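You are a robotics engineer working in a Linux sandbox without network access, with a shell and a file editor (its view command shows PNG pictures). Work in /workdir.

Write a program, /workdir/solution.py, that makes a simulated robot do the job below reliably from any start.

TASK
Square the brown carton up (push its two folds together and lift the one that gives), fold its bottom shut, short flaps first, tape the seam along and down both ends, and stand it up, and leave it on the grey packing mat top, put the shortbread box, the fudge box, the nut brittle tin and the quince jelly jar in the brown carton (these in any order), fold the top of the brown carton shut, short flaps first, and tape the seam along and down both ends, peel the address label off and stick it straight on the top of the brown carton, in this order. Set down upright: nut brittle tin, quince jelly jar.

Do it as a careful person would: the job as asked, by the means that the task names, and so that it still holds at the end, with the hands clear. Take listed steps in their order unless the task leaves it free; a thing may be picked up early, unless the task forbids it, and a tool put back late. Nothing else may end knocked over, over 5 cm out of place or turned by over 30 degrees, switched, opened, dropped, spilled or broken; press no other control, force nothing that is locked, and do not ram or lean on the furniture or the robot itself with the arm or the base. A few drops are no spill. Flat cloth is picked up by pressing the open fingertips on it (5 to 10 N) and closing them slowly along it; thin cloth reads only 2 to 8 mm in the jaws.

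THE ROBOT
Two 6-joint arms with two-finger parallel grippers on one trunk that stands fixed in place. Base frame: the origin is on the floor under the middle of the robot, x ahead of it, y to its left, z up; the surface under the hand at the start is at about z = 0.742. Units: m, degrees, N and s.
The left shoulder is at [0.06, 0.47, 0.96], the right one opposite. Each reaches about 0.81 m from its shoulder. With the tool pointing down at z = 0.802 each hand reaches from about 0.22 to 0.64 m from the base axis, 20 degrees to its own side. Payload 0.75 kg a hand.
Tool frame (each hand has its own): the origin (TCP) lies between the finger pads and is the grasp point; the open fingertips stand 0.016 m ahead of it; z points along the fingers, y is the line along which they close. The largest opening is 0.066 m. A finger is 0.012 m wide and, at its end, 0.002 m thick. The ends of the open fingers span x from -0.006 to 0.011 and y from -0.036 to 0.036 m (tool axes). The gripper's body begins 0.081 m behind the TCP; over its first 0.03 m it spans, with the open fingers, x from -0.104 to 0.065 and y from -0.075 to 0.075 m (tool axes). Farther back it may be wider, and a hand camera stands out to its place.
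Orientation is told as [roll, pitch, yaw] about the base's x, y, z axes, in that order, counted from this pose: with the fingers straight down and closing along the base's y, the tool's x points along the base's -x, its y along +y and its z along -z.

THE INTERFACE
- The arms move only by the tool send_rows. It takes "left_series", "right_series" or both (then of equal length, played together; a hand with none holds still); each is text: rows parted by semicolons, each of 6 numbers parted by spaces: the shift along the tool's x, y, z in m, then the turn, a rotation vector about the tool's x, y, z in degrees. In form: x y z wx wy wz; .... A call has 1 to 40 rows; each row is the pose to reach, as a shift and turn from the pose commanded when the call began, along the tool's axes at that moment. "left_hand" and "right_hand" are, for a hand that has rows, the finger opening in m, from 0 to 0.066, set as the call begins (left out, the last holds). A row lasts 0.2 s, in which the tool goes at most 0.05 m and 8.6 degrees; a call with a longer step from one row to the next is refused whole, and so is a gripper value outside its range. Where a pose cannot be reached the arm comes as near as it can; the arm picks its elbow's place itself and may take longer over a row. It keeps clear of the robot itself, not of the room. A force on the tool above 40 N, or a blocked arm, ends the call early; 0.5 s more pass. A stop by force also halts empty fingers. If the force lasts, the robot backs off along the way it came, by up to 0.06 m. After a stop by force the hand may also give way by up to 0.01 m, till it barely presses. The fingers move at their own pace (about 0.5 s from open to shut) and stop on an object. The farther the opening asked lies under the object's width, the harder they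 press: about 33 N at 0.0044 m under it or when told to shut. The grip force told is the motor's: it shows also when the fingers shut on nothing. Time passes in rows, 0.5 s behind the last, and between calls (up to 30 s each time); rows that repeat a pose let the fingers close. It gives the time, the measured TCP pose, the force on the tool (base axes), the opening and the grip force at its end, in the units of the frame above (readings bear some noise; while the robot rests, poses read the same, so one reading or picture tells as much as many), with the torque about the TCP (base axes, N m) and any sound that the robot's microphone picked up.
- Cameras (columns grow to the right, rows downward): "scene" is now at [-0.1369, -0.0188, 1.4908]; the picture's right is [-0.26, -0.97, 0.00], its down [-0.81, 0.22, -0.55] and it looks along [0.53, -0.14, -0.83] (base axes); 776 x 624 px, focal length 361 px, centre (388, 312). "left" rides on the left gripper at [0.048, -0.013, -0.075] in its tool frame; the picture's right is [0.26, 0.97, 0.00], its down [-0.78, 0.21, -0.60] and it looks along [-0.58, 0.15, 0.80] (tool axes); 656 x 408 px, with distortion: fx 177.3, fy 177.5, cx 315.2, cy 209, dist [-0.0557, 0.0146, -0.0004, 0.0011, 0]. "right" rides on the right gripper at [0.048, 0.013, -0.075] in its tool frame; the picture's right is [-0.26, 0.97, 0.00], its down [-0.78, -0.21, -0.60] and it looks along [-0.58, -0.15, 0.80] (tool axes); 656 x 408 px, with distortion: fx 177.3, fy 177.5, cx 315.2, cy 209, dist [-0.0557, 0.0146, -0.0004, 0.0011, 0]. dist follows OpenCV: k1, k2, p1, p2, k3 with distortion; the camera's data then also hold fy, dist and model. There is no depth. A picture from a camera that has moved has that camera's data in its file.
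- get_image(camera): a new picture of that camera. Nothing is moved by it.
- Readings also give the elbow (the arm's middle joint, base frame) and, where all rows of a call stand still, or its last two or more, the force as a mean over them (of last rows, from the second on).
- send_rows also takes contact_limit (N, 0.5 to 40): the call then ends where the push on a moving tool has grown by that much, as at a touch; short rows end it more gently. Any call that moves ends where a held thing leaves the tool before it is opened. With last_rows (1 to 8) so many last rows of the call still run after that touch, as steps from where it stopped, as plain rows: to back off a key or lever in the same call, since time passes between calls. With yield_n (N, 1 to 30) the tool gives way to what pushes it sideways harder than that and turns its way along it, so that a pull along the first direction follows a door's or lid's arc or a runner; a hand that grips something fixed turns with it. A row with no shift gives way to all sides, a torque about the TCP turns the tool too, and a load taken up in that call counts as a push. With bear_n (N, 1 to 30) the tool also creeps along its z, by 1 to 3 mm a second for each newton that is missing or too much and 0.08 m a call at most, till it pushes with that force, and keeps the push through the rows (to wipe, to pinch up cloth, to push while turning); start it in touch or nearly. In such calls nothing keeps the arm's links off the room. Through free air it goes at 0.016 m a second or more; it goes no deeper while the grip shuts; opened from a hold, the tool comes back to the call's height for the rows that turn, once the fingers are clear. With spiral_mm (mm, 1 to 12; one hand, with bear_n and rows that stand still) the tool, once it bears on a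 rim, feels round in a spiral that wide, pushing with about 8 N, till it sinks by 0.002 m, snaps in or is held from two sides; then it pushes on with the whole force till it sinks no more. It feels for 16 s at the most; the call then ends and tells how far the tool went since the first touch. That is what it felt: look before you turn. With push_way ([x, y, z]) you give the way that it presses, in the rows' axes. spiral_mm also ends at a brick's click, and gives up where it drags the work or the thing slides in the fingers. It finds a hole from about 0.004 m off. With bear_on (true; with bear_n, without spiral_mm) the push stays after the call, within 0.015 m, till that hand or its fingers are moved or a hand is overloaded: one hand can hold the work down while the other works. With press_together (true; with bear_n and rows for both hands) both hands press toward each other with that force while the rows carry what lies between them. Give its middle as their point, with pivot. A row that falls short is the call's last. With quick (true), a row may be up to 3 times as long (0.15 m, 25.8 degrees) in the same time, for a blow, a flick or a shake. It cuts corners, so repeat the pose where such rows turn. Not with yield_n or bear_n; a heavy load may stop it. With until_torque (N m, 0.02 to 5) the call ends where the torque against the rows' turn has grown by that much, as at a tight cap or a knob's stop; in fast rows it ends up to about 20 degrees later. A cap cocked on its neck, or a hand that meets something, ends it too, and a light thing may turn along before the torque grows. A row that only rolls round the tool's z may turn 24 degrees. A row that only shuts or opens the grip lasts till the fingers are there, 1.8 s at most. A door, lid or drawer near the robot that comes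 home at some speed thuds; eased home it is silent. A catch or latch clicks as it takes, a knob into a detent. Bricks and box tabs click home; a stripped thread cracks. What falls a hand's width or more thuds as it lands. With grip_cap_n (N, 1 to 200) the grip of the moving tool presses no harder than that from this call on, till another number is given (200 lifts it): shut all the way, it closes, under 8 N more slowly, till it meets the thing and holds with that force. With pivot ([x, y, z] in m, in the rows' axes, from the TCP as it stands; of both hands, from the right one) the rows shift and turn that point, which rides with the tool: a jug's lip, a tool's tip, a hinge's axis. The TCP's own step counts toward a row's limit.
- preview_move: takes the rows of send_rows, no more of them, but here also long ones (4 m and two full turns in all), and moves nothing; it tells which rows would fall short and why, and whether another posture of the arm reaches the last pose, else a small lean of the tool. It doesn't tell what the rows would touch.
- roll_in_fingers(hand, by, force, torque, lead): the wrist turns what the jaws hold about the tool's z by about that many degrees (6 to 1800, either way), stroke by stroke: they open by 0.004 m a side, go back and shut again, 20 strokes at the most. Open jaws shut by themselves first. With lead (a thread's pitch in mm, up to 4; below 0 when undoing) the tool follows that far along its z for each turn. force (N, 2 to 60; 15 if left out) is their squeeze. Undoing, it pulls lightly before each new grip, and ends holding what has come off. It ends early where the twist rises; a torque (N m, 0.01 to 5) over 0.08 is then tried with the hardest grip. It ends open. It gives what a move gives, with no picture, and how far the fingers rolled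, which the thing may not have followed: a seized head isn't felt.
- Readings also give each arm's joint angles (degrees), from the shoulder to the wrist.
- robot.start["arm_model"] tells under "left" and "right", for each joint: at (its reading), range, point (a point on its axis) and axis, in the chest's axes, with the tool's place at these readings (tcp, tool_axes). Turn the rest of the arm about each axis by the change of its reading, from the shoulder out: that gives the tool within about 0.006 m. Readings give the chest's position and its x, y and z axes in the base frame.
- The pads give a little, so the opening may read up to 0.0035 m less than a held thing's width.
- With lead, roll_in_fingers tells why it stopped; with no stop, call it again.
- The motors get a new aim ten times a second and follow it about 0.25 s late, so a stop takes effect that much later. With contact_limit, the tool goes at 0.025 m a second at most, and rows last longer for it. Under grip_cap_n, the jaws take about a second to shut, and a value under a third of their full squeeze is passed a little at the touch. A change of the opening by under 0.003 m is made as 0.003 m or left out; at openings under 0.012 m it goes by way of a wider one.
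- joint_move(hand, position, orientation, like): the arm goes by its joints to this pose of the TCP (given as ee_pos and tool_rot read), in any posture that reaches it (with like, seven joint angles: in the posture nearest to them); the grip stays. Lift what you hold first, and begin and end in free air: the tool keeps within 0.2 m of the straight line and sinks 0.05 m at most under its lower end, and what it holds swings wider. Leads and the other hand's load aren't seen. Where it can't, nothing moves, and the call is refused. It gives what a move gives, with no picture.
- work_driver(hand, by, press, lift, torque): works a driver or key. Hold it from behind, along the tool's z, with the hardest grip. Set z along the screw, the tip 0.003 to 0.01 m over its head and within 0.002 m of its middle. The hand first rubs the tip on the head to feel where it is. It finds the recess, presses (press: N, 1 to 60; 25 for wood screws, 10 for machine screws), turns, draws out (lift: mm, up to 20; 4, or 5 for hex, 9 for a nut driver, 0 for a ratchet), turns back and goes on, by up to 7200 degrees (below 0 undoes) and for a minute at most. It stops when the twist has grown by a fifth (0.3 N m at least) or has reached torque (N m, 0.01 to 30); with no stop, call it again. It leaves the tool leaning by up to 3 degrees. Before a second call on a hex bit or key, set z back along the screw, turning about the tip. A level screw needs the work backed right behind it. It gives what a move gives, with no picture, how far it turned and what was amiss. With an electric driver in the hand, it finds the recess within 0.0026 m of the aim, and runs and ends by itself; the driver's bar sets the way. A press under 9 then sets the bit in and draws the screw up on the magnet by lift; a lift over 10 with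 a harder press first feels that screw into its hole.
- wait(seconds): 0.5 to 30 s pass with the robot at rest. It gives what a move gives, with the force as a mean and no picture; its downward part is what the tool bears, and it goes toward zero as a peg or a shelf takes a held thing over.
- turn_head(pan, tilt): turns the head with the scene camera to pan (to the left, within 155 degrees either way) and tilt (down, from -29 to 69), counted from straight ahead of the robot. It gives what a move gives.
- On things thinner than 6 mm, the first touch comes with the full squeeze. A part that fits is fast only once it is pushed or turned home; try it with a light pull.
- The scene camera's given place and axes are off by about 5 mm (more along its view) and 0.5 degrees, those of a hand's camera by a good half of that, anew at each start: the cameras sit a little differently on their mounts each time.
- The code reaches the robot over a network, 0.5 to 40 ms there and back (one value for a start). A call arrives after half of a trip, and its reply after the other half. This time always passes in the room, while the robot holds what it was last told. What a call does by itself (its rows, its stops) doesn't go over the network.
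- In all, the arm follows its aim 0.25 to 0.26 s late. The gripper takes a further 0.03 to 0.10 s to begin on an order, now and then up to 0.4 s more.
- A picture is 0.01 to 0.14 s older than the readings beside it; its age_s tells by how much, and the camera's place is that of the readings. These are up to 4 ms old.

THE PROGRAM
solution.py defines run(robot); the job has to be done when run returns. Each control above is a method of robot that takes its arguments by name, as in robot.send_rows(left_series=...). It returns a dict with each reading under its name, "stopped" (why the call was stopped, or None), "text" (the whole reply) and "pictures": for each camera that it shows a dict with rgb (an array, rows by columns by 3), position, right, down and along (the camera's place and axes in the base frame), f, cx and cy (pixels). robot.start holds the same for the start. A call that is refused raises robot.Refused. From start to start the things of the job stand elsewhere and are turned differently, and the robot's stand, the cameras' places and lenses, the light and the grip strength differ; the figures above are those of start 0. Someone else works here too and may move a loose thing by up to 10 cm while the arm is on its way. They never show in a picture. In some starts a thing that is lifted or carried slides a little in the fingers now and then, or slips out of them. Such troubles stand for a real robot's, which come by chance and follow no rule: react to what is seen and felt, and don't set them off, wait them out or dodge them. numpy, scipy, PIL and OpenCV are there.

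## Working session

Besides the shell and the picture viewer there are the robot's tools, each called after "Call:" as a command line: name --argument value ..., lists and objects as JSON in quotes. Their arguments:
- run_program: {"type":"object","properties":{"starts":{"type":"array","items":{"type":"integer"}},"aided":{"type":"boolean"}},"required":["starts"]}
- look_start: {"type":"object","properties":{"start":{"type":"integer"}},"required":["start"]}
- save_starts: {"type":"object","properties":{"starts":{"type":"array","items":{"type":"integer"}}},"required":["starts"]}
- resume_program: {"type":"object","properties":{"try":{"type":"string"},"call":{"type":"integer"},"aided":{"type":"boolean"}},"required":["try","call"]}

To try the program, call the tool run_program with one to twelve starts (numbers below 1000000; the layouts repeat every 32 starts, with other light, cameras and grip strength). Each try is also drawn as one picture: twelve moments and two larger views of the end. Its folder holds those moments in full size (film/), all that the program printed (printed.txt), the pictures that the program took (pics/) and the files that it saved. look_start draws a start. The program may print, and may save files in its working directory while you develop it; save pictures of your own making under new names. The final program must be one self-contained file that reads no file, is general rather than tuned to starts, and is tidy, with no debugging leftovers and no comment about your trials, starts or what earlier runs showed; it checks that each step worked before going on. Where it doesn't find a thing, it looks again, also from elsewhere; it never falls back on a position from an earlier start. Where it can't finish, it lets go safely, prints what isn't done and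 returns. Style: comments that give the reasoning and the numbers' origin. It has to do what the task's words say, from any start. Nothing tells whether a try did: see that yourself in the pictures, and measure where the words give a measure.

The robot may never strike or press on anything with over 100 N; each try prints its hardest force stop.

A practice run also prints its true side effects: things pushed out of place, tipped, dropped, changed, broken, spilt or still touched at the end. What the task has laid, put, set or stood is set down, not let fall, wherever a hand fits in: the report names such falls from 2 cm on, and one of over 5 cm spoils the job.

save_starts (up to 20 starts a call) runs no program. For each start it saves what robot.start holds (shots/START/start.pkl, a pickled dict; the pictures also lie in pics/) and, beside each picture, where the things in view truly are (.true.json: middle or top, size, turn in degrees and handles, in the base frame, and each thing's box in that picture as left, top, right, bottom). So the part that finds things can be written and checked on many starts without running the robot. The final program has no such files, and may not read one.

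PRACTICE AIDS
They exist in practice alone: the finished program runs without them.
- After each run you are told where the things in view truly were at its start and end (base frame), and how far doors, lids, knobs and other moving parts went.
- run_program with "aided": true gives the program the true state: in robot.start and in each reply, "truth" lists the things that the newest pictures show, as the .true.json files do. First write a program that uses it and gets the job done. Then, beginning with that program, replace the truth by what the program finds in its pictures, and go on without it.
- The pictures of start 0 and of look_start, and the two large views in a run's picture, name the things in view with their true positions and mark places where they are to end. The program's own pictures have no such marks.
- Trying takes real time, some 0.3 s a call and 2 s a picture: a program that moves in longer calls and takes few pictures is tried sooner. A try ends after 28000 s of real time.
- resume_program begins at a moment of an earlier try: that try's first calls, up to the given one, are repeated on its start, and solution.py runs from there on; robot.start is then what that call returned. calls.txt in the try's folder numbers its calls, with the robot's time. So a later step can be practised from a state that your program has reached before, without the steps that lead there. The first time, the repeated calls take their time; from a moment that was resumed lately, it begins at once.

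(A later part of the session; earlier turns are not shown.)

```bash
cd /workdir; cat dev/base.py
```

```text
import math
import re
from collections import namedtuple
from copy import copy
from itertools import product

import cv2
import numpy as np
from scipy.optimize import least_squares, minimize
from scipy.spatial.distance import cdist
from scipy.spatial.transform import Rotation


# ---------------------------------------------------------------- geometry

def vec(*v):
    return np.array(v, float)


EX, EY, EZ = np.eye(3)
DOWN = np.diag([-1.0, 1.0, -1.0])  # the tool's axes at roll = pitch = yaw = 0


def unit(v):
    return np.asarray(v, float) / np.linalg.norm(v)


def cos(deg):
    return math.cos(math.radians(deg))


def sin(deg):
    return math.sin(math.radians(deg))


def wrap(deg, period=360.0):
    return (deg + period / 2) % period - period / 2


def rx(deg):
    c, s = cos(deg), sin(deg)
    return np.array([[1, 0, 0], [0, c, -s], [0, s, c]])


def ry(deg):
    c, s = cos(deg), sin(deg)
    return np.array([[c, 0, s], [0, 1, 0], [-s, 0, c]])


def rz(deg):
    c, s = cos(deg), sin(deg)
    return np.array([[c, -s, 0], [s, c, 0], [0, 0, 1]])


def turn(rotvec):
    return Rotation.from_rotvec(rotvec, degrees=True).as_matrix()


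def turn_between(Ra, Rb):
    """Rotation vector (degrees, in Ra's axes) that takes Ra to Rb."""
    return Rotation.from_matrix(Ra.T @ Rb).as_rotvec(degrees=True)


def from_rpy(rpy):
    return rz(rpy[2]) @ ry(rpy[1]) @ rx(rpy[0]) @ DOWN


def to_rpy(R):
    return Rotation.from_matrix(R @ DOWN).as_euler("xyz", degrees=True)


def heading(v):
    return math.degrees(math.atan2(v[1], v[0]))


def aim(azimuth, tilt, roll=0.0):
    """Tool axes with the fingers leaning `tilt` out of the vertical toward `azimuth`.

    At roll 0 the jaws close level and the tall camera bracket (tool -x) is on the upper side.
    """
    return rz(azimuth) @ ry(-tilt) @ DOWN @ rz(roll)


def flat(azimuth):
    return vec(cos(azimuth), sin(azimuth), 0)


def tool(pointing, closing, bracket):
    """Tool axes from the fingers' direction, the jaws' line and the side for the tall bracket."""
    z = unit(pointing)
    x = unit(np.cross(closing, z))
    x = -x if x @ bracket > 0 else x
    return np.column_stack([x, np.cross(z, x), z])


def fingertip(y=0.0):
    """The end of a finger that stands `y` beside the tool's middle, in tool axes."""
    return vec(0.002, y, 0.016)


def edgewise(azimuth, tilt, side):
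    """As aim(), with one finger under the other and the bracket to the left (side 1) or right."""
    return aim(azimuth, tilt, -90 * side)


def lower_tip(R, opening):
    return fingertip(-np.sign(R[2, 1]) * (opening / 2 + 0.002))


def put(point, R, part):
    """TCP pose that puts `part` (a point in tool axes) at `point`."""
    return np.asarray(point, float) - R @ part, R


def relative(frame, pose):
    return frame[1].T @ (pose[0] - frame[0]), frame[1].T @ pose[1]


def placed(frame, pose):
    return frame[0] + frame[1] @ pose[0], frame[1] @ pose[1]


def nudged(pose, by):
    """A pose shifted (m) and turned (degrees) along its own axes by six numbers."""
    return placed(pose, (by[:3], turn(by[3:])))


# ---------------------------------------------------------------- arm model
# Link lengths and joint ranges are those of robot.start["arm_model"].

HANDS = ("left", "right")
SHOULDER = {"left": vec(0.06, 0.47, 0.96), "right": vec(0.06, -0.47, 0.96)}
SENSE = {"left": vec(-1, 1, 1, -1, 1, -1), "right": np.ones(6)}
UPPER_ARM, FOREARM, WRIST_TO_TCP = math.hypot(0.3, 0.06), 0.3, 0.2
ELBOW_KINK = math.degrees(math.atan2(0.06, 0.3))
JOINT_LOW, JOINT_HIGH = vec(-165, -100, 20, -165, -100, -165), vec(165, 70, 170, 165, 122, 165)


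def links(hand, q):
    """Elbow, wrist and TCP positions and the tool's axes at the joint angles q."""
    q = q * SENSE[hand]
    elbow = SHOULDER[hand] + (rz(q[0]) @ ry(q[1] + ELBOW_KINK))[:, 2] * UPPER_ARM
    R = rz(q[0]) @ ry(q[1] + q[2])
    wrist = elbow + R[:, 2] * FOREARM
    R = R @ rz(q[3]) @ ry(q[4]) @ rz(q[5])
    return elbow, wrist, wrist + R[:, 2] * WRIST_TO_TCP, R


def solve_joints(hand, p, R, near=None):
    """Joint angles for a TCP pose, in the posture nearest to `near`; out of reach, the arm is stretched toward it."""
    d = p - R[:, 2] * WRIST_TO_TCP - SHOULDER[hand]
    c = min(1.0, (d @ d - UPPER_ARM ** 2 - FOREARM ** 2) / (2 * UPPER_ARM * FOREARM))
    bend = math.acos(c)
    lean = math.atan2(math.hypot(d[0], d[1]), d[2])
    lean -= math.atan2(FOREARM * math.sin(bend), UPPER_ARM + FOREARM * c)
    arm = [heading(d), math.degrees(lean) - ELBOW_KINK, math.degrees(bend) + ELBOW_KINK]
    W = (rz(arm[0]) @ ry(arm[1] + arm[2])).T @ R
    pitch = math.degrees(math.acos(min(1.0, max(-1.0, W[2, 2]))))
    both = [vec(*arm, heading(s * W[:, 2]), s * pitch, heading([-s * W[2, 0], s * W[2, 1]])) * SENSE[hand]
            for s in (1, -1)]
    if near is None:
        return both[0]
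    return min((near + wrap(q - near) for q in both), key=lambda q: np.abs(q - near).sum())


def joint_margin(q):
    return min((q - JOINT_LOW).min(), (JOINT_HIGH - q).min())


def overreach(hand, p, R):
    """How far (m) a pose lies beyond the stretched arm."""
    return np.linalg.norm(p - R[:, 2] * WRIST_TO_TCP - SHOULDER[hand]) - UPPER_ARM - FOREARM


def shoulder_load(hand, q):
    """The moment of the arm's own weight about the shoulder, in the gripper's weights times metres."""
    elbow, wrist, _, R = links(hand, q)
    return (1.6 * wrist + 0.1 * R[:, 2] + 1.2 * elbow - 2.8 * SHOULDER[hand]) @ flat(q[0] * SENSE[hand][0])


def joint_lag(hand, q, way):
    """How far (degrees) each joint rests from its command after it has moved `way` (-1 to 1).

    A soft joint sags with the weight that it bears and trails by its friction, which grows
    with that weight too. The factors are a least-squares fit to free moves of these arms.
    """
    elbow, wrist, _, R = links(hand, q)
    a = q * SENSE[hand]
    pitch_axis = (rz(a[0]) @ ry(a[1] + a[2]) @ rz(a[3]))[:, 1]
    shoulder, moment = shoulder_load(hand, q), np.cross(EZ, 0.1 * R[:, 2])
    roll, pitch = moment @ unit(wrist - elbow) * SENSE[hand][3], moment @ pitch_axis
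    sag = vec(0, 0.16 + 0.9 * shoulder, 0.53, 5.5 * roll, 2.9 * pitch - 0.07, 0.05)
    friction = vec(0.1, 0.22 + 0.62 * abs(shoulder), 0.5, 0.12 + 2.2 * abs(roll), 0.24, 0.16)
    return sag - friction * way


STIFFNESS = vec(86, 530, 454, 21, 74, 21)  # N m a radian, from how far the joints give under a push


def joint_give(hand, q, force, point):
    """How far (degrees) the joints' command must lead for `point` to push with `force`."""
    elbow, wrist, _, R = links(hand, q)
    a = q * SENSE[hand]
    forearm = rz(a[0]) @ ry(a[1] + a[2])
    axes = np.array([EZ, forearm[:, 1], forearm[:, 1], forearm[:, 2], (forearm @ rz(a[3]))[:, 1], R[:, 2]])
    levers = point - np.array([SHOULDER[hand], SHOULDER[hand], elbow, wrist, wrist, wrist])
    return np.degrees((np.cross(levers, force) * axes).sum(axis=1) / STIFFNESS) * SENSE[hand]


# ---------------------------------------------------------------- choosing routes

TABLE, MAT = 0.740, 0.741
PLATE_EDGE, PLATE_TOP = 0.18, 0.83  # the robot's own base plate
# Outline of the gripper in tool axes: its rail, the hand camera, the tall bracket, the fingers' roots.
GRIPPER = np.array(
    [(x, y, z) for z in (-0.081, -0.111) for x in (-0.018, 0.018) for y in np.linspace(-0.075, 0.075, 7)]
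    + [(x, y, z) for y in (-0.025, 0.025) for x, z in
       ((0.065, -0.075), (0.065, -0.1), (0.04, -0.075), (-0.045, -0.115), (-0.075, -0.112), (-0.104, -0.102), (-0.112, -0.13))])


def outline(p, R):
    return p + GRIPPER @ R.T


def outside(*beyond):
    """Distance from a solid, given how far a point lies beyond each of its sides."""
    beyond = np.array(beyond)
    return np.linalg.norm(np.maximum(beyond, 0), axis=0) + np.minimum(beyond.max(axis=0), 0)


# An obstacle is a function that gives the distance of points from it.
def table(points):
    return np.minimum(points[:, 2] - TABLE, outside(points[:, 0] - PLATE_EDGE, points[:, 2] - PLATE_TOP))


def other_hand(*poses):
    cloud = np.vstack([outline(*pose) for pose in poses])
    return lambda points: cdist(points, cloud).min(axis=1) - 0.025


def clearance(poses, obstacles):
    """Room (m) around the gripper and around the wrist's motors, a ball of 0.06."""
    points = np.vstack([outline(*pose) for pose in poses])
    wrists = np.array([p - R[:, 2] * WRIST_TO_TCP for p, R in poses])
    return min(min(solid(points).min(), solid(wrists).min() - 0.06) for solid in (table, *obstacles))


def fingers(opening):
    """Their outline: wedges that widen by 17 degrees outward and by 13 and 24 to their sides."""
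    return np.array([(x, side * (opening / 2 + 0.003 + 0.3 * back), 0.016 - back) for back in np.arange(0, 0.08, 0.015)
                     for x in (-0.006 - 0.23 * back, 0.002, 0.011 + 0.44 * back) for side in (1, -1)])


def finger_room(poses, opening, obstacles):
    wedges = fingers(opening)
    points = np.vstack([p + wedges @ R.T for p, R in poses])
    return min((solid(points).min() for solid in obstacles), default=1)


def rate_route(hand, poses, obstacles=(), least=-180.0, untouched=()):
    """How much room a route leaves (degrees in the joints, mm around the gripper), and its first posture.

    The fingers may go near the obstacles, since they work on them, but not near what is to stay `untouched`.
    """
    best = (least, None)
    poses = [pose[:2] for pose in poses]
    if any(overreach(hand, *pose) > 0 for pose in poses):
        return best
    poses = poses[:1] + [pose for a, b in zip(poses, poses[1:]) for pose in between(a, b, steps_between(a, b, 0.05, 12))]
    room = 1000 * min(clearance(poses, obstacles), finger_room(poses, 0.06, untouched))
    q = solve_joints(hand, *poses[0])
    for first in (q, wrap(q * vec(1, 1, 1, 1, -1, 1) + vec(0, 0, 0, 180, 0, 180))):
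        margin, last = room, first
        for pose in poses:
            q = solve_joints(hand, *pose, last)
            # Near its straight posture the wrist would have to whirl round: no more than 35 degrees a step.
            margin = min(margin, joint_margin(q), 35 - np.abs(q - last).max(), abs(q[4]) - 4 if q[4] * last[4] > 0 else -2.5)
            if margin <= best[0]:
                break
            last = q
        else:
            best = (margin, first)
    return best


Plan = namedtuple("Plan", "route posture option room")


def choose(hand, route, options, obstacles=(), enough=10, least=-3, untouched=()):
    """The plan for the first option whose route leaves enough room, else for the roomiest."""
    best = (-180.0, None, None)
    for option in options:
        margin, q = rate_route(hand, route(*option), obstacles, best[0], untouched)
        if margin > best[0]:
            best = (margin, option, q)
        if margin >= enough:
            break
    note("choose", hand, route.__name__, best, route, obstacles)
    if best[0] < least:
        raise NoWay("the %s hand has no way to %s" % (hand, route.__name__.replace("_", " ")))
    return Plan(route(*best[1]), best[2], best[1], best[0])


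# ---------------------------------------------------------------- moving

NO_PUSH = np.zeros((2, 3))


def pushing(pose, force, part=fingertip()):
    """A pose at which `part` of the tool pushes with `force` (N, base axes)."""
    return pose[0], pose[1], np.array([pose[1].T @ force, part])


class Stuck(Exception):
    """A step did not work."""


class NoWay(Stuck):
    """There is no route for a step, so nothing has moved."""


class Arm:
    """What is wanted of one arm (goal) and what the robot was last told (command)."""

    def __init__(self, hand):
        self.hand = hand
        self.goal = self.command = self.q = None
        self.push = NO_PUSH
        self.way = np.zeros(6)    # the way in which each joint last moved
        self.trim = np.zeros(3)   # what the lag model misses at this place
        self.error = np.zeros(9)  # true minus read: six joint angles and the shoulder's place

    def truly(self, pose, q):
        """The true pose of something on the hand, from its read pose and the read joints."""
        p, R = placed(links(self.hand, q + self.error[:6])[2:], relative(links(self.hand, q)[2:], pose))
        return p + self.error[6:], R

    def joints_for(self, p, R, near):
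        return solve_joints(self.hand, p - self.error[6:], R, near) - self.error[:6]

    def row(self, p, R, push=NO_PUSH):
        """Take the next goal; return the command that brings the soft arm there.

        With `push` (a force and a point, in tool axes) it also leans on what it touches there.
        """
        q = self.joints_for(p + self.trim, R, self.q)
        if joint_margin(q) < -12 or overreach(self.hand, p, R) > 0.02:
            raise Stuck("the %s hand cannot reach %s %s" % (self.hand, np.round(p, 3), q.round()))
        q = q.clip(np.minimum(JOINT_LOW, self.q), np.maximum(JOINT_HIGH, self.q))
        self.goal, self.push = (p, R), push
        self.way = np.clip(self.way + (q - self.q) / 0.15, -1, 1)
        self.q = q
        lead = joint_give(self.hand, q, R @ push[0], p + R @ push[1]) - joint_lag(self.hand, q, self.way)
        return links(self.hand, (q + lead).clip(JOINT_LOW + 0.3, JOINT_HIGH - 0.3))[2:]


class Body:
    """Both arms, and what is known of the table. Poses are (position, axes); None keeps what is there."""

    def __init__(self, robot):
        self.robot = robot
        self.now = robot.start
        self.arm = {hand: Arm(hand) for hand in HANDS}
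        self.holding = None  # the thing that a hand carries, as it stood before
        self.mount = {camera: np.zeros(6) for camera in ("scene", *HANDS)}  # each camera's error of place and aim
        self.mat = None  # the mat's x, y and turn
        self.carton = None
        self.expected = None  # the carton as the step in hand will leave it
        self.things = {}  # what else stands on the table, by name
        self.packed = {}  # the goods in the carton, and the slot of each
        self.gun_home = None
        self.pinch = None  # how the left hand holds the label, from the peeling till it lies on the lid
        self.label_laid = False
        self.mishaps = 0  # since the last progress
        self.take_over(HANDS)

    def around(self, *but):
        """All obstacles except the carton and the things named. The instruction card stands 0.33 beyond the mat's middle."""
        def card(points):
            return outside(self.mat[0] + 0.31 - points[:, 0], points[:, 2] - 1.0)
        return [card] + [thing for name, thing in self.things.items() if name not in but]

    def choose(self, hand, route, options, also=(), **limits):
        return choose(hand, route, options, [*self.around(), *also], untouched=self.around(), **limits)

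    def take_over(self, hands):
        """After a stop the robot holds the measured pose: go on from there."""
        for hand in hands:
            arm = self.arm[hand]
            arm.q, arm.way, arm.trim = self.joints(hand), np.zeros(6), np.zeros(3)
            arm.command = arm.row(*self.pose(hand))

    def pose(self, hand):
        read = vec(*self.now[hand + "_ee_pos"]), from_rpy(self.now[hand + "_tool_rot"])
        return self.arm[hand].truly(read, self.joints(hand))

    def goal(self, hand):
        return self.arm[hand].goal

    def joints(self, hand):
        return np.delete(self.now[hand + "_joint angles"], 2)

    def where(self, hand, part):
        p, R = self.pose(hand)
        return p + R @ part

    def lag(self, hand):
        """Measured minus wanted position: what the hand touches pushes it this way."""
        return self.pose(hand)[0] - self.goal(hand)[0]

    def opening(self, hand):
        return self.now[hand + "_opening"]

    def send(self, goals, jaws, options, stumbles=3):
        """Play equally long lists of goals; False if a touch that was asked for ended them."""
        rows, source = {hand: [] for hand in goals}, []
        last = {hand: self.arm[hand].command for hand in goals}
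        for index, poses in enumerate(zip(*goals.values())):
            new = {hand: self.arm[hand].row(*pose) for hand, pose in zip(goals, poses)}
            parts = max(steps_between(last[hand], new[hand], 0.048, 8.3) for hand in goals)
            for hand in goals:
                rows[hand] += between(last[hand], new[hand], parts)
            source += [index] * parts
            last = new
        for first in range(0, len(source), 40):
            call = {hand + "_hand": float(width) for hand, width in jaws.items()}
            for hand in goals:
                p0, R0 = self.arm[hand].command
                chunk = rows[hand][first:first + 40]
                call[hand + "_series"] = ";".join(
                    " ".join("%.6f" % v for v in (*(R0.T @ (p - p0)), *turn_between(R0, R))) for p, R in chunk)
                self.arm[hand].command = chunk[-1]
            self.now = self.robot.send_rows(**call, **options)
            # A row that falls a little short, or a thing that only brushed both fingers, is no reason to give up.
            stumble = re.search(r"out of reach.*?row (\d+)", self.now["text"])
            if not self.holding and "left the tool" in (self.now["stopped"] or ""):
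                stumble = re.search(r"row (\d+)", self.now["stopped"])
            if stumble or self.now["stopped"]:
                self.take_over(goals)
                if not stumble:
                    if "contact_limit" in options and "left the tool" not in self.now["stopped"]:
                        return False
                    raise Stuck(self.now["stopped"])
                if not stumbles:
                    raise Stuck("a move keeps falling short")
                reached = source[min(first + int(stumble[1]), len(source) - 1)]
                return self.send({hand: goals[hand][reached:] for hand in goals}, jaws, options, stumbles - 1)
        return True

    def move_both(self, waypoints, jaws=None, step=0.035, swing=6.5, **options):
        """Straight lines through waypoints ({hand: pose}), the hands in step with each other."""
        jaws = jaws or {}
        at = {hand: self.goal(hand) for hand in HANDS if hand in jaws or any(hand in w for w in waypoints)}
        goals = {hand: [] for hand in at}
        for waypoint in waypoints:
            to = {}
            for hand, (p0, R0) in at.items():
                p, R = waypoint.get(hand, (None, None))[:2]
                to[hand] = (p0 if p is None else np.asarray(p, float), R0 if R is None else R)
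            pushes = {hand: (waypoint[hand][2:] or (NO_PUSH,))[0] if hand in waypoint else self.arm[hand].push for hand in at}
            parts = max(max(steps_between(at[hand], to[hand], step, swing),
                            math.ceil(np.linalg.norm(pushes[hand][0] - self.arm[hand].push[0]) / 2)) for hand in at)
            for hand in at:
                ramp = np.linspace(self.arm[hand].push, pushes[hand], parts + 1)[1:]
                goals[hand] += [(*pose, push) for pose, push in zip(between(at[hand], to[hand], parts), ramp)]
                self.arm[hand].push = pushes[hand]
            at = to
        return self.send(goals, jaws, options)

    def move(self, hand, *poses, jaws=None, **options):
        return self.move_both([{hand: pose} for pose in poses], None if jaws is None else {hand: jaws}, **options)

    def shift(self, hand, by, **options):
        return self.move(hand, (self.goal(hand)[0] + by, None), **options)

    def grip(self, hand, width, **options):
        return self.move(hand, (None, None), (None, None), jaws=width, **options)

    def settle(self, *hands, within=0.0015):
        """In free air: trim away the last millimetres between reading and goal."""
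        for _ in range(3):
            off = [hand for hand in hands if np.linalg.norm(self.lag(hand)) > within]
            if not off:
                return
            for hand in off:
                self.arm[hand].trim = np.clip(self.arm[hand].trim - 0.8 * self.lag(hand), -0.022, 0.022)
            self.move_both([{hand: (None, None) for hand in off}])

    def jump(self, hand, p, R, like=None):
        """Go by the joints. This also makes the robot's command exactly known again."""
        arm = self.arm[hand]
        q = arm.joints_for(p, R, arm.q if like is None else like)
        if joint_margin(q) < -12 or overreach(hand, p, R) > 0.02:
            raise Stuck("the %s hand cannot reach %s %s" % (hand, np.round(p, 3), q.round()))
        solids = [table, other_hand(*[self.goal(other) for other in HANDS if other != hand])]
        solids += [*self.around(), self.carton] if self.carton else []
        shape = np.vstack([fingers(self.opening(hand)), GRIPPER, 0.06 * np.vstack([np.eye(3), -np.eye(3)]) - WRIST_TO_TCP * EZ])

        def sweep(way):
            return [arm.truly(links(hand, at)[2:], at) for a, b in zip([arm.q] + way, way) for at in np.linspace(a, b, 25)]

        def shortfall(way):
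            """A way should leave 30 mm of room; near its ends it may be as tight as they are."""
            points = np.array([p + shape @ R.T for p, R in sweep(way)])
            room = np.min([solid(points.reshape(-1, 3)).reshape(points.shape[:2]).min(axis=1) for solid in solids], axis=0)
            ends = [room[end] + np.linalg.norm(points[:, 0] - points[end, 0], axis=1) / 5 for end in (0, -1)]
            return (np.minimum(np.minimum(*ends) - 0.006, 0.03) - room).clip(0).max()

        # Where the direct way sweeps close to something, or is refused, go by way of postures with the wrist raised.
        ways = [[q]] + [[np.maximum(at - vec(0, back, back / 3, 0, 0, 0), JOINT_LOW) for at in stops] + [q]
                        for stops in ([(arm.q + q) / 2], [arm.q, q]) for back in (10, 25, 40)]
        ways.sort(key=shortfall)
        note('jump', hand, len(ways[0]), shortfall([q]), shortfall(ways[0]))
        if not any(all(self.by_joints(hand, posture) for posture in way) for way in ways[:3]):
            arm.trim = np.zeros(3)
            self.move(hand, *sweep(min(ways, key=shortfall)))
            self.take_over([hand])
            self.move(hand, (p, R))

    def begin(self, hand, plan):
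        self.jump(hand, *plan.route[0][:2], like=plan.posture)

    def by_joints(self, hand, q):
        p, R = links(hand, q)[2:]
        try:
            self.now = self.robot.joint_move(hand=hand, position=p.tolist(), orientation=to_rpy(R).tolist(),
                                             like=np.insert(q, 2, 0.0).tolist())
        except self.robot.Refused as e:
            note("refused", hand, self.arm[hand].q.round(), q.round(), str(e)[:300])
            return False
        arm = self.arm[hand]
        arm.goal, arm.command = arm.truly((p, R), q), (p, R)
        arm.q, arm.way, arm.trim, arm.push = q, np.zeros(6), np.zeros(3), NO_PUSH
        if self.now["stopped"]:
            self.take_over([hand])
            if self.holding or "left the tool" not in self.now["stopped"]:
                raise Stuck(self.now["stopped"])
        return not self.now["stopped"]

    def force(self, hand):
        return vec(*self.now[hand + "_wrist_force"])

    def press(self, hand, way, most, give=0.009):
        """Creep along `way` until the hand stays `give` behind or bears 18 N; False if nothing is met.

        Friction alone leaves a hand up to 5 mm behind and shows as up to 12 N, so less proves nothing.
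        The arm is the stiffer the nearer the hand is to its shoulder, so there the steps are shorter.
        """
        step = np.interp(np.linalg.norm((self.goal(hand)[0] - SHOULDER[hand])[:2]), (0.32, 0.5), (0.002, 0.004))
        for _ in range(math.ceil(most / step)):
            self.shift(hand, step * way)
            if -self.lag(hand) @ way > give or -self.force(hand) @ way > 18:
                return True
        return False

    def glide(self, hand, by, step=0.005):
        """Move level in short steps, trimming the height after each: good to about a millimetre."""
        parts = math.ceil(np.linalg.norm(by) / step)
        for part in range(parts):
            self.shift(hand, by / parts)
            note('glide', np.round(self.lag(hand) * 1000, 1))
            if part:
                self.arm[hand].trim = self.arm[hand].trim - 0.6 * self.lag(hand)[2] * EZ

    def wait(self, seconds):
        self.now = self.robot.wait(seconds=seconds)

    def picture(self, camera):
        return self.robot.get_image(camera=camera)["pictures"][camera]


def steps_between(a, b, step, swing):
    return max(1, math.ceil(max(np.linalg.norm(b[0] - a[0]) / step,
                                np.linalg.norm(turn_between(a[1], b[1])) / swing)))


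def between(a, b, parts):
    w = turn_between(a[1], b[1])
    return [(a[0] + (b[0] - a[0]) * t, a[1] @ turn(w * t)) for t in np.arange(1, parts + 1) / parts]
```

```bash
cd /workdir; sed -n 1,200p runs/084_start78/log.txt | cut -c1-220 | grep -vE "^(jump|glide)" | head -70
```

```text
mat [ 0.409  -0.0603  0.0899] scene [ 0.0009 -0.0047 -0.0055 -0.4761  0.1617  0.2048] kept 13 of 14 
left [ 0.041  0.457 -0.82   0.306  0.655  4.03  -0.001  0.001 -0.001  0.001  0.    -0.001 -0.167  0.119 -0.187] 
right [ 0.442  0.173 -0.838 -0.111  0.665  0.876  0.    -0.001 -0.002  0.006 -0.002  0.002  0.2    0.161  0.049]
#52 SEE c[410 -60 748] yaw-90 zt90 sk2 f[0 0 0 0 0 0 0 0] shown 0.24 
#53 thing nut brittle tin [404 205 0] score 1.02 err[-0 0 0]
#53 thing quince jelly jar [433 299 0] score 0.92 err[-1 -0 0]
#53 thing fudge box [283 201 89] score 0.75 err[-1 1 -0]
#53 thing shortbread box [323 300 -2] score 0.71 err[-1 0 -0]
#53 thing label feeder [553 250 0] score 0.91 err[-2 0 0]
#53 thing tape gun [461 -350 6] score 0.85 err[-3 1 1]
=== MARK 1 make room call 54 t 67 real 119
=== MARK 2 square the carton up call 55 t 68 real 120
PLACE room 5 nr 83 c[540 -100 748] yaw-120 zt90 sk2 f[0 0 0 0 0 0 0 0]
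r drag_the_carton room 17 [15, 0, 0] [46 30 81 7 55 -27] 
#57 SEE c[411 -60 748] yaw-90 zt90 sk2 f[0 0 0 0 0 0 0 0] shown 0.24 err[1 1 0 -0 0] f[0 0 0 0]
#61 dragged c[516 -78 748] yaw-108 zt90 sk2 f[0 0 0 0 -1 0 0 0] | r e[-11 19 4] F[-12 -4 16] w66
#64 SEE c[519 -86 750] yaw-106 zt90 sk4 f[0 0 0 0 0 0 0 0] shown 0.26 err[4 -8 2 2 2] f[-0 0 0 0]
--- sub 2  call 65 t 90 real 161
PLACE room 2 nr 53 c[460 -70 750] yaw-112 zt90 sk4 f[0 0 0 0 0 0 0 0]
r drag_the_carton room 19 [15, 0, 0] [39 41 61 2 63 -6] 
#67 SEE c[519 -86 750] yaw-106 zt90 sk4 f[0 0 0 0 0 0 0 0] shown 0.25 err[-1 -1 2 -0 2] f[-0 0 0 0]
#69 dragged c[474 -74 748] yaw-112 zt90 sk2 f[0 0 0 0 0 0 0 0] | r e[6 -6 3] F[7 5 3] w66
#72 SEE c[469 -74 748] yaw-112 zt90 sk2 f[0 0 0 0 0 0 0 0] shown 0.26 err[-4 -0 1 -1 1] f[-0 0 0 0]
--- sub 2  call 73 t 106 real 190
PLACE room 2 nr 53 c[460 -70 748] yaw-112 zt90 sk2 f[0 0 0 0 0 0 0 0]
r lift_the_fold room 12 [52, 62] [39 -4 148 14 -16 -101] 
r lift_the_fold room 16 [58, 62] [25 2 146 -35 -29 -69] 
l pin_the_ledge room 9 [0, 48] [70 15 113 -68 36 10] 
#75 SEE c[469 -74 748] yaw-112 zt90 sk2 f[0 0 0 0 0 0 0 0] shown 0.22 err[-1 -1 1 -0 1] f[-0 0 0 0]
1.6 1.1 0.3 0.6 -0.7 -1.1 0.0 0.4 0.1 mat 0.739 ledge 0.0023
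#92 pin c[476 -76 748] yaw-116 zt90 sk2 f[-0 0 0 0 0 0 0 0] | l e[-0 -1 2] F[-6 9 21] w0
#93 SEE c[473 -76 748] yaw-116 zt90 sk2 f[0 0 0 0 0 0 0 0] shown 0.24 err[-2 -0 1 -0 1] f[0 0 0 0]
r lift_the_fold room 12 [52, 62] [39 -3 147 9 -16 -97] 
#101 under 0.7408 c[477 -76 749] yaw-116 zt90 sk3 f[-0 0 0 0 0 0 0 0] | l e[0 -2 2] F[-3 4 19] w0 r e[1 -5 -1] F[-13 -12 14] w60
#102 th10 c[478 -76 755] yaw-116 zt90 sk8 f[-0 0 0 0 0 0 0 0] | l e[1 -2 2] F[-5 7 20] w0 r e[2 -6 -4] F[1 -2 -7] w60
#103 th40 c[486 -61 792] yaw-116 zt90 sk39 f[-0 0 0 0 0 0 0 0] | l e[1 -2 3] F[-4 6 19] w0 r e[2 -0 -1] F[-4 -4 4] w60
#104 SEE c[484 -63 793] yaw-116 zt90 sk40 f[0 0 0 0 0 0 0 0] shown 0.25 err[-1 -2 1 -0 1] f[0 0 0 0]
#105 th110 c[523 13 816] yaw-116 zt90 sk109 f[-0 0 0 0 0 0 0 0] | l e[1 -2 3] F[-4 6 17] w0 r e[2 -0 0] F[-4 -4 2] w60
#111 held 126 of 126 c[531 30 806] yaw-116 zt90 sk126 f[-0 0 0 0 0 0 0 0] | l e[1 -3 3] F[-3 6 19] w0 r e[2 0 1] F[-3 -4 2] w60
#112 back c[503 -27 817] yaw-116 zt90 sk75 f[-0 0 0 0 0 0 0 0] | l e[1 -3 2] F[-4 6 19] w0 r e[0 2 1] F[2 2 -3] w60
UNPIN roll 3/-2 4/4 3/9 4/14 3/18 4/24 3/28 end 37
#122 unpinned c[472 -7 823] yaw-113 zt89 sk67 f[0 0 0 0 0 0 0 0] | l e[2 -1 -0] F[1 -4 -6] w0 r e[2 -2 3] F[2 0 -2] w60
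refused right [ 28. -11. 142. -50. -35. -53.] [ -3. -33. 117.   1.  86.  -4.] it found no way there; nothing moved
#127 SEE c[438 -8 812] yaw-115 zt90 sk63 f[0 0 0 0 0 0 0 0] shown 0.27 err[4 3 -2 -0 -4] f[-0 0 0 0]
--- sub 2  call 128 t 179 real 343
PLACE room 4 nr 35 c[480 -70 812] yaw-112 zt90 sk63 f[0 0 0 0 0 0 0 0]
r carry_the_carton room -9 [2, 0, 1, 20] [85 70 19 -69 109 6] <- wrist obst0 at 16/18
l carry_the_carton room -8 [2, -25, 1, 20] [64 9 136 -161 38 -92] <- wrist obst0 at 17/18
STUCK 128 square the carton up the left hand has no way to carry the carton
#130 SEE c[438 -8 812] yaw-115 zt90 sk63 f[0 0 0 0 0 0 0 0] shown 0.27 err[4 3 -2 -0 -4] f[-0 0 0 0]
#131 thing nut brittle tin [404 205 0] score 1.25 err[-0 0 0]
#131 thing quince jelly jar [433 299 0] score 1.30 err[-1 -0 0]
#131 thing fudge box [283 201 89] score 0.98 err[-1 -0 0]
#131 thing shortbread box [324 300 -2] score 0.91 err[-0 -0 -0]
#131 thing label feeder [554 250 0] score 1.11 err[-1 1 0]
#131 thing tape gun [461 -350 6] score 1.05 err[-3 1 1]
PLACE room 4 nr 35 c[480 -70 812] yaw-112 zt90 sk63 f[0 0 0 0 0 0 0 0]
r carry_the_carton room -9 [2, 0, 1, 20] [85 70 19 -69 109 6] <- wrist obst0 at 16/18
l carry_the_carton room -8 [2, -25, 1, 20] [64 9 136 -161 38 -92] <- wrist obst0 at 17/18
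STUCK 131 square the carton up the left hand has no way to carry the carton
#133 SEE c[438 -8 812] yaw-115 zt90 sk63 f[0 0 0 0 0 0 0 0] shown 0.28 err[4 3 -2 -0 -4] f[-0 0 0 0]
#134 thing nut brittle tin [404 205 0] score 1.25 err[-0 0 0]
#134 thing quince jelly jar [433 299 0] score 1.29 err[-1 -0 0]
#134 thing fudge box [283 201 89] score 0.97 err[-1 -0 0]
#134 thing shortbread box [324 300 -2] score 0.91 err[-0 -0 -0]
#134 thing label feeder [553 250 0] score 1.11 err[-2 0 0]
#134 thing tape gun [461 -350 6] score 1.05 err[-3 1 1]
PLACE room 4 nr 35 c[480 -70 812] yaw-112 zt90 sk63 f[0 0 0 0 0 0 0 0]
r carry_the_carton room -9 [2, 0, 1, 20] [85 70 19 -69 109 6] <- wrist obst0 at 16/18
l carry_the_carton room -8 [2, -25, 1, 20] [64 9 136 -161 38 -92] <- wrist obst0 at 17/18
```

```bash
cd /workdir; cat runs/084_start88/log.txt | cut -c1-220 | head -60; cat dev/x6.py
```

```text
mat [ 0.4594 -0.2595 -0.0636] scene [ 0.0006 -0.0036  0.0077  0.1737  0.0666 -0.3669] kept 14 of 14 
left [ 0.284  0.375 -0.625 -0.788  0.78   3.027 -0.     0.001 -0.002 -0.002  0.001  0.     0.02   0.413  0.184] 
right [-0.388  0.235  0.04   0.862 -0.174  2.141 -0.001 -0.     0.003  0.    -0.003  0.002  0.059  0.06   0.145]
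#52 SEE c[418 -351 748] yaw-111 zt90 sk2 f[0 0 0 0 0 0 0 0] shown 0.29 err[3 -0 0 -0 0] f[0 0 0 0]
#53 thing nut brittle tin [476 33 0] score 1.06 err[0 0 0]
#53 thing quince jelly jar [395 95 0] score 1.09 err[1 -0 0]
#53 thing fudge box [341 -25 28] score 0.88 err[1 1 1]
#53 thing shortbread box [314 117 77] score 0.74 err[1 0 -0]
#53 thing label feeder [614 31 333] score 0.91 err[0 0 -1]
#53 thing tape gun [538 -597 350] score 0.89 err[-3 2 0]
=== MARK 1 make room call 54 t 73 real 133
move left fudge box [ 0.3407 -0.0255  0.74  ] [0.4744 0.1405 0.74  ] 27.75 [-4.164929278878553, 8, 0, 0]
#57 recheck fudge box [340 -26 27] score 0.35 err[1 0 -0]
#58 above [340 -27 759] y-153 t1 | l e[-1 -0 -1] F[0 -1 3] w66
#59 recheck fudge box [340 -26 27] score 0.34 err[0 1 0]
#62 grip [340 -26 759] y-153 t1 | l e[-1 0 -2] F[-1 5 5] w49
#64 over [475 141 831] y176 t1 | l e[-0 1 -1] F[-2 1 -0] w49
#66 down [475 139 759] y176 t1 | l e[0 -1 3] F[-1 1 7] w49
#68 free [475 139 758] y176 t0 | l e[1 -2 2] F[-0 -0 -3] w58
#70 thing fudge box [474 139 -5] score 0.88 err[0 -0 -1]
=== MARK 2 square the carton up call 71 t 96 real 175
PLACE room 3 nr 91 c[480 -280 748] yaw-112 zt90 sk2 f[0 0 0 0 0 0 0 0]
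r drag_the_carton room 12 [15, 0, 0] [17 3 123 0 39 -1] 
#73 SEE c[418 -351 748] yaw-111 zt90 sk2 f[0 0 0 0 0 0 0 0] shown 0.28 err[3 -0 0 -0 0] f[0 0 0 0]
#75 dragged c[483 -289 748] yaw-114 zt90 sk2 f[0 0 0 0 0 0 0 0] | r e[6 -9 5] F[-8 -7 17] w66
#78 SEE c[483 -284 748] yaw-114 zt90 sk2 f[0 0 0 0 0 0 0 0] shown 0.26 err[2 -1 0 -0 0] f[-0 0 0 0]
--- sub 2  call 79 t 113 real 207
PLACE room 2 nr 0 c[483 -284 748] yaw-114 zt90 sk2 f[0 0 0 0 0 0 0 0]
r lift_the_fold room 8 [58, 62] [-26 -6 156 100 47 125] 
r lift_the_fold room 17 [58, 62] [-27 3 144 88 53 130] 
l pin_the_ledge room 2 [-28, 52] [69 40 72 -38 22 -43] <- q2 at 5/6
#81 SEE c[483 -283 748] yaw-114 zt90 sk2 f[0 0 0 0 0 0 0 0] shown 0.23 err[2 0 0 -0 0] f[-0 0 0 0]
-0.7 -1.9 -0.0 0.3 -0.4 -0.2 0.4 0.2 0.3 mat 0.7438 ledge 0.0064
#97 pin c[482 -285 748] yaw-114 zt90 sk2 f[-0 0 0 1 0 0 0 0] | l e[1 -1 6] F[-5 9 18] w0
#100 SEE c[483 -284 748] yaw-114 zt90 sk2 f[0 0 0 0 0 0 0 0] shown 0.25 err[2 -1 0 -0 0] f[0 0 0 -0]
0.4 -0.1 0.5 0.1 -0.6 0.4 1.1 1.2 1.3 mat 0.7438 ledge 0.0062
#111 pin c[489 -296 748] yaw-116 zt90 sk2 f[-0 0 0 1 0 0 0 0] | l e[3 -2 6] F[-1 0 16] w0
#114 SEE c[492 -296 747] yaw-116 zt90 sk2 f[0 0 0 0 0 0 0 0] shown 0.26 err[3 -1 -1 -0 -0] f[0 0 0 -0]
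-1.7 -2.3 -1.7 -0.2 -0.4 -0.3 -0.7 -0.3 -0.1 mat 0.7438 ledge 0.0043
#125 pin c[499 -295 748] yaw-123 zt90 sk2 f[-0 0 0 1 0 0 0 0] | l e[-1 3 5] F[-1 1 2] w0
#126 SEE c[501 -296 747] yaw-124 zt90 sk2 f[0 0 0 0 0 0 0 0] shown 0.27 err[2 -2 -1 -0 -0] f[0 0 0 -0]
r lift_the_fold room 13 [52, 62] [-17 -11 156 100 34 136] 
#134 under 0.7421 c[507 -285 748] yaw-124 zt90 sk2 f[-0 0 0 0 0 0 0 0] | l e[-1 4 3] F[-1 1 1] w0 r e[4 -1 2] F[-2 0 -5] w60
#135 th10 c[510 -281 748] yaw-124 zt90 sk2 f[0 0 0 0 0 0 0 0] | l e[-1 4 3] F[-1 1 1] w0 r e[3 -0 3] F[3 0 -4] w60
#136 th40 c[510 -281 748] yaw-124 zt90 sk2 f[0 0 0 0 0 0 0 0] | l e[-1 4 3] F[-1 1 1] w0 r e[3 -0 1] F[-2 1 3] w60
#137 SEE c[510 -283 747] yaw-125 zt90 sk2 f[0 0 0 0 0 0 0 0] shown 0.24 err[1 -2 -1 -0 -0] f[0 0 0 -0]
#138 back c[510 -281 748] yaw-124 zt90 sk2 f[-0 0 0 0 0 0 0 0] | l e[-1 4 3] F[1 1 1] w0 r e[5 0 1] F[-2 1 3] w60
UNPIN plain 9/-1 -3/-1 -3/-1 -2/-1 -2/-1 -2/-1 -2/-1 end -1
#148 unpinned c[510 -281 748] yaw-124 zt90 sk2 f[0 0 0 0 0 0 0 0] | l e[-1 0 2] F[3 -7 -8] w0 r e[4 -2 4] F[2 -2 -2] w60
#152 SEE c[511 -282 747] yaw-125 zt90 sk2 f[0 0 0 0 0 0 0 0] shown 0.28 err[1 -1 -1 -1 -0] f[0 0 0 -0]
--- sub 2  call 153 t 196 real 356
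PLACE room 3 nr 91 c[480 -280 747] yaw-112 zt90 sk2 f[0 0 0 0 0 0 0 0]
r drag_the_carton room 22 [15, 0, 0] [23 21 97 -4 48 15] 
#155 SEE c[511 -281 748] yaw-125 zt90 sk2 f[0 0 0 0 0 0 0 0] shown 0.27 err[1 -1 1 -1 1] f[0 0 0 -0]
#159 dragged c[486 -279 748] yaw-108 zt90 sk2 f[0 0 0 0 0 0 0 0] | r e[4 1 6] F[8 3 4] w66
#162 SEE c[485 -280 747] yaw-108 zt90 sk2 f[0 0 0 0 0 0 0 0] shown 0.26 err[3 -1 -0 -0 -0] f[-0 0 0 -0]
--- sub 2  call 163 t 214 real 395
PLACE room 1 nr 0 c[485 -280 747] yaw-108 zt90 sk2 f[0 0 0 0 0 0 0 0]
r lift_the_fold room 17 [58, 62] [-28 0 148 91 51 128] 
r lift_the_fold room 13 [58, 55] [-26 6 139 88 51 132] 


PIN_FORCE = 16
STARTS = [72, 66, 83, 65, 71, 91, 87, 93, 78, 79, 82, 88]
def unpin(b):
    k = STARTS.index(start_no()); how = ('roll', 'yaw', 'roll', 'plain')[k % 4]
    R = b.goal("left")[1]; tip = lower_tip(R, 0)
    point, near = b.goal("left")[0] + R @ tip, b.carton.R[:, 2]
    b.picture('scene'); c0 = true_box().centre; o = []
    for j in range(7):
        Rj = {'roll': R @ rz(15 * (-1) ** j), 'yaw': rz(8 * (-1) ** j) @ R, 'plain': R}[how]
        b.move("left", pushing(put(point + 0.005 * j * near, Rj, tip), -6 * EZ, tip))
        o.append('%.0f/%.0f' % (1000 * (b.where('left', tip)[2] - point[2]), 1000 * (true_box().centre - c0) @ near))
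    b.move("left", put(point + 0.04 * near + 0.015 * EZ, R, tip))
    log('UNPIN', how, *o, 'end %.0f' % (1000 * (true_box().centre - c0) @ near))

def gun_truth(b, tag):
    b.picture('scene'); g = TRUTH.get('red tape gun'); log('GUN', tag, g['n'] == TRUTH['n'], ints(1000 * vec(*g['centre'])), g['yaw'], g.get('tilt'), ints(1000 * vec(*g['handles'][0])))
DROPPED = []
def experiment(b):
    k = STARTS.index(start_no())
    ready_gun(b); gun_truth(b, 'ready')
    if not DROPPED:
        DROPPED.append(1); take_gun(b); log('hold', see_hold(b, GUN_HOLD) is not None)
        if k % 6 != 5:
            for q in gun_postures(b)[2::-1][:(0, 1, 1, 2, 3)[k % 6]]: b.by_joints("right", q)
            b.grip("right", 0.04); b.wait(1); gun_truth(b, 'dropped'); raise Stuck('dropped')
        lay_gun(b); gun_truth(b, 'laid')
    see_things(b, 'tape gun'); place_gun(b, b.gun_home, 0.015, (-10, 10)); gun_truth(b, 'home')
STAGES = STAGES[:3] + (("x", experiment),); GOES = 3
```

```bash
cd /workdir; for s in 66 91 65 93; do echo == $s; grep -A9 "UNPIN" runs/084_start$s/log.txt | cut -c1-200 | head -14; done; grep -n "BOARD\b" dev/carton.py | head -3; ls runs/084_start66 runs/084_start66/views | head -60
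```

```text
== 66
UNPIN yaw 3/3 3/9 3/14 3/19 2/24 2/27 2/31 end 40
#124 unpinned c[490 -121 822] yaw-127 zt88 sk76 f[1 0 0 0 1 0 0 0] | l e[1 -0 -2] F[3 -6 -5] w0 r e[3 0 5] F[1 1 -3] w60
#128 SEE c[501 -43 818] yaw-88 zt90 sk76 f[0 0 0 0 0 0 0 0] shown 0.07 err[102 -74 -39 87 8] f[2 0 0 -0]
#129 SEE c[436 8 798] yaw-180 zt90 sk45 f[0 0 0 0 0 0 0 0] shown 0.13 err[37 -23 -59 -4 -24] f[2 0 0 -0]
#132 SEE c[436 11 798] yaw179 zt90 sk45 f[0 0 0 0 0 0 0 0] shown 0.12 err[37 -20 -59 -5 -24] f[2 0 0 -0]
--- sub 2  call 133 t 185 real 364
PLACE room 6 nr 12 c[480 -160 798] yaw-120 zt90 sk45 f[0 0 0 0 0 0 0 0]
r carry_the_carton room -180 None None 
l carry_the_carton room -11 [2, -25, 1, 20] [16 41 85 -111 -88 152] <- wrist obst0 at 16/17
STUCK 133 square the carton up the left hand has no way to carry the carton
== 91
UNPIN yaw 3/2 3/7 2/9 3/19 2/20 3/29 3/30 end 39
#136 unpinned c[481 -135 824] yaw-120 zt87 sk76 f[1 0 0 0 1 0 0 0] | l e[1 0 1] F[2 -6 -6] w0 r e[1 1 2] F[1 -0 -2] w60
TEXT 138 heard: thud
#140 SEE c[588 -50 819] yaw-87 zt90 sk99 f[0 0 0 0 0 0 0 0] shown 0.09 err[109 88 -4 32 24] f[-1 0 0 0]
#141 SEE c[684 -69 811] yaw179 zt90 sk62 f[0 0 0 0 0 0 0 0] shown 0.17 err[206 69 -13 -61 -14] f[-1 0 0 0]
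#144 SEE c[662 -67 798] yaw179 zt90 sk46 f[0 0 0 0 0 0 0 0] shown 0.19 err[183 71 -25 -62 -30] f[-1 0 0 0]
--- sub 2  call 145 t 206 real 410
PLACE room 6 nr 12 c[480 -160 798] yaw-120 zt90 sk46 f[0 0 0 0 0 0 0 0]
r carry_the_carton room -180 None None 
l carry_the_carton room -36 [2, 15, 1, 0] [19 62 58 -72 -63 145] <- wrist obst0 at 16/18
== 65
UNPIN plain 4/-1 4/3 4/7 4/11 4/16 4/21 4/26 end 36
#133 unpinned c[463 -158 820] yaw-114 zt88 sk71 f[1 0 0 0 1 0 0 0] | l e[2 1 -0] F[3 -7 -6] w0 r e[2 -1 3] F[-0 -0 -2] w60
#137 SEE c[625 -109 801] yaw-146 zt90 sk48 f[0 0 0 0 0 0 0 0] shown 0.02 err[292 -614 -171 45 -64] f[-1 0 0 0]
#138 SEE c[554 -48 802] yaw-180 zt90 sk50 f[0 0 0 0 0 0 0 0] shown 0.19 err[221 -553 -170 16 -62] f[-1 0 0 0]
#141 SEE c[556 -50 802] yaw-178 zt90 sk50 f[0 0 0 0 0 0 0 0] shown 0.19 err[224 -555 -169 17 -63] f[-1 0 0 0]
--- sub 2  call 142 t 196 real 391
PLACE room 6 nr 70 c[480 -220 802] yaw-112 zt90 sk50 f[0 0 0 0 0 0 0 0]
r carry_the_carton room -180 None None 
l carry_the_carton room -27 [2, -25, -1, 20] [18 76 13 -108 -96 8] <- wrist obst0 at 17/18
STUCK 142 square the carton up the left hand has no way to carry the carton
== 93
UNPIN plain 3/-0 2/0 0/0 0/0 0/0 0/0 0/0 end 0
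#177 unpinned c[534 -178 817] yaw-106 zt90 sk74 f[0 0 0 -1 0 0 0 0] | l e[2 1 -0] F[3 -7 -6] w0 r e[1 -0 5] F[2 -1 -3] w60
#181 SEE c[530 -178 817] yaw-106 zt90 sk74 f[0 0 0 0 0 0 0 0] shown 0.24 err[2 -0 -0 -1 -0] f[0 0 0 1]
--- sub 2  call 182 t 249 real 459
PLACE room 4 nr 25 c[480 -190 817] yaw-112 zt90 sk74 f[0 0 0 0 0 0 0 0]
r carry_the_carton room 3 [2, -25, 1, 0] [71 51 74 -77 108 37] <- wrist obst0 at 16/17
jump right 2 0.003 0.000
#185 SEE c[530 -179 817] yaw-106 zt90 sk74 f[0 0 0 0 0 0 0 0] shown 0.20 err[3 -1 -0 -0 -0] f[0 0 0 1]
#186 astride c[534 -178 817] yaw-106 zt90 sk74 f[0 0 0 -1 0 0 0 0] | r e[1 -0 2] F[3 8 -5] w50
#187 grip c[534 -178 818] yaw-106 zt90 sk74 f[0 0 -0 -1 0 0 0 0] | r e[1 -1 2] F[2 6 -1] w2
--
UNPIN plain 3/-1 3/3 2/7 3/11 2/16 2/19 3/24 end 35
#248 unpinned c[459 -159 825] yaw-111 zt87 sk84 f[1 0 -1 -1 0 0 0 0] | l e[2 2 -1] F[3 -7 -5] w0 r e[1 0 3] F[1 0 -2] w60
#252 SEE c[592 -136 817] yaw-90 zt90 sk108 f[0 0 0 0 0 0 0 0] shown 0.14 err[280 -641 -169 -69 29] f[4 0 1 1]
5:LONG, SHORT, FLAP, BOARD, SLOT = 0.22, 0.15, 0.075, 0.004, 0.002
54:        return (middle + end * HINGE[i % 2] + out * BOARD / 2,
65:        middles = (out * BOARD - np.roll(along * length[:, None], -1, axis=0)) / 2
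runs/084_start66:
calls.txt
film
film.png
log.txt
mark_1.pkl
mark_2.pkl
mark_2_133.pkl
mark_2_72.pkl
pics
printed.txt
solution.py
views

runs/084_start66/views:
0058_carton.pkl
0059_thing_fud.pkl
0059_thing_lab.pkl
0059_thing_nut.pkl
0059_thing_qui.pkl
0059_thing_sho.pkl
0059_thing_tap.pkl
0063_carton.pkl
0071_carton.pkl
0074_carton.pkl
0092_carton.pkl
0103_carton.pkl
0128_carton.pkl
0129_carton.pkl
0132_carton.pkl
0134_stuck_scene.pkl
0135_carton.pkl
0136_carton.pkl
0139_carton.pkl
0140_thing_fud.pkl
0140_thing_lab.pkl
0140_thing_nut.pkl
0140_thing_qui.pkl
0140_thing_sho.pkl
0140_thing_tap.pkl
0143_thing_nut.pkl
0146_thing_nut.pkl
0147_stuck_scene.pkl
0148_carton.pkl
0149_carton.pkl
0152_carton.pkl
0153_thing_fud.pkl
0153_thing_lab.pkl
0153_thing_nut.pkl
0153_thing_qui.pkl
0153_thing_sho.pkl
0153_thing_tap.pkl
0156_thing_nut.pkl
0159_thing_nut.pkl
0160_stuck_scene.pkl
```

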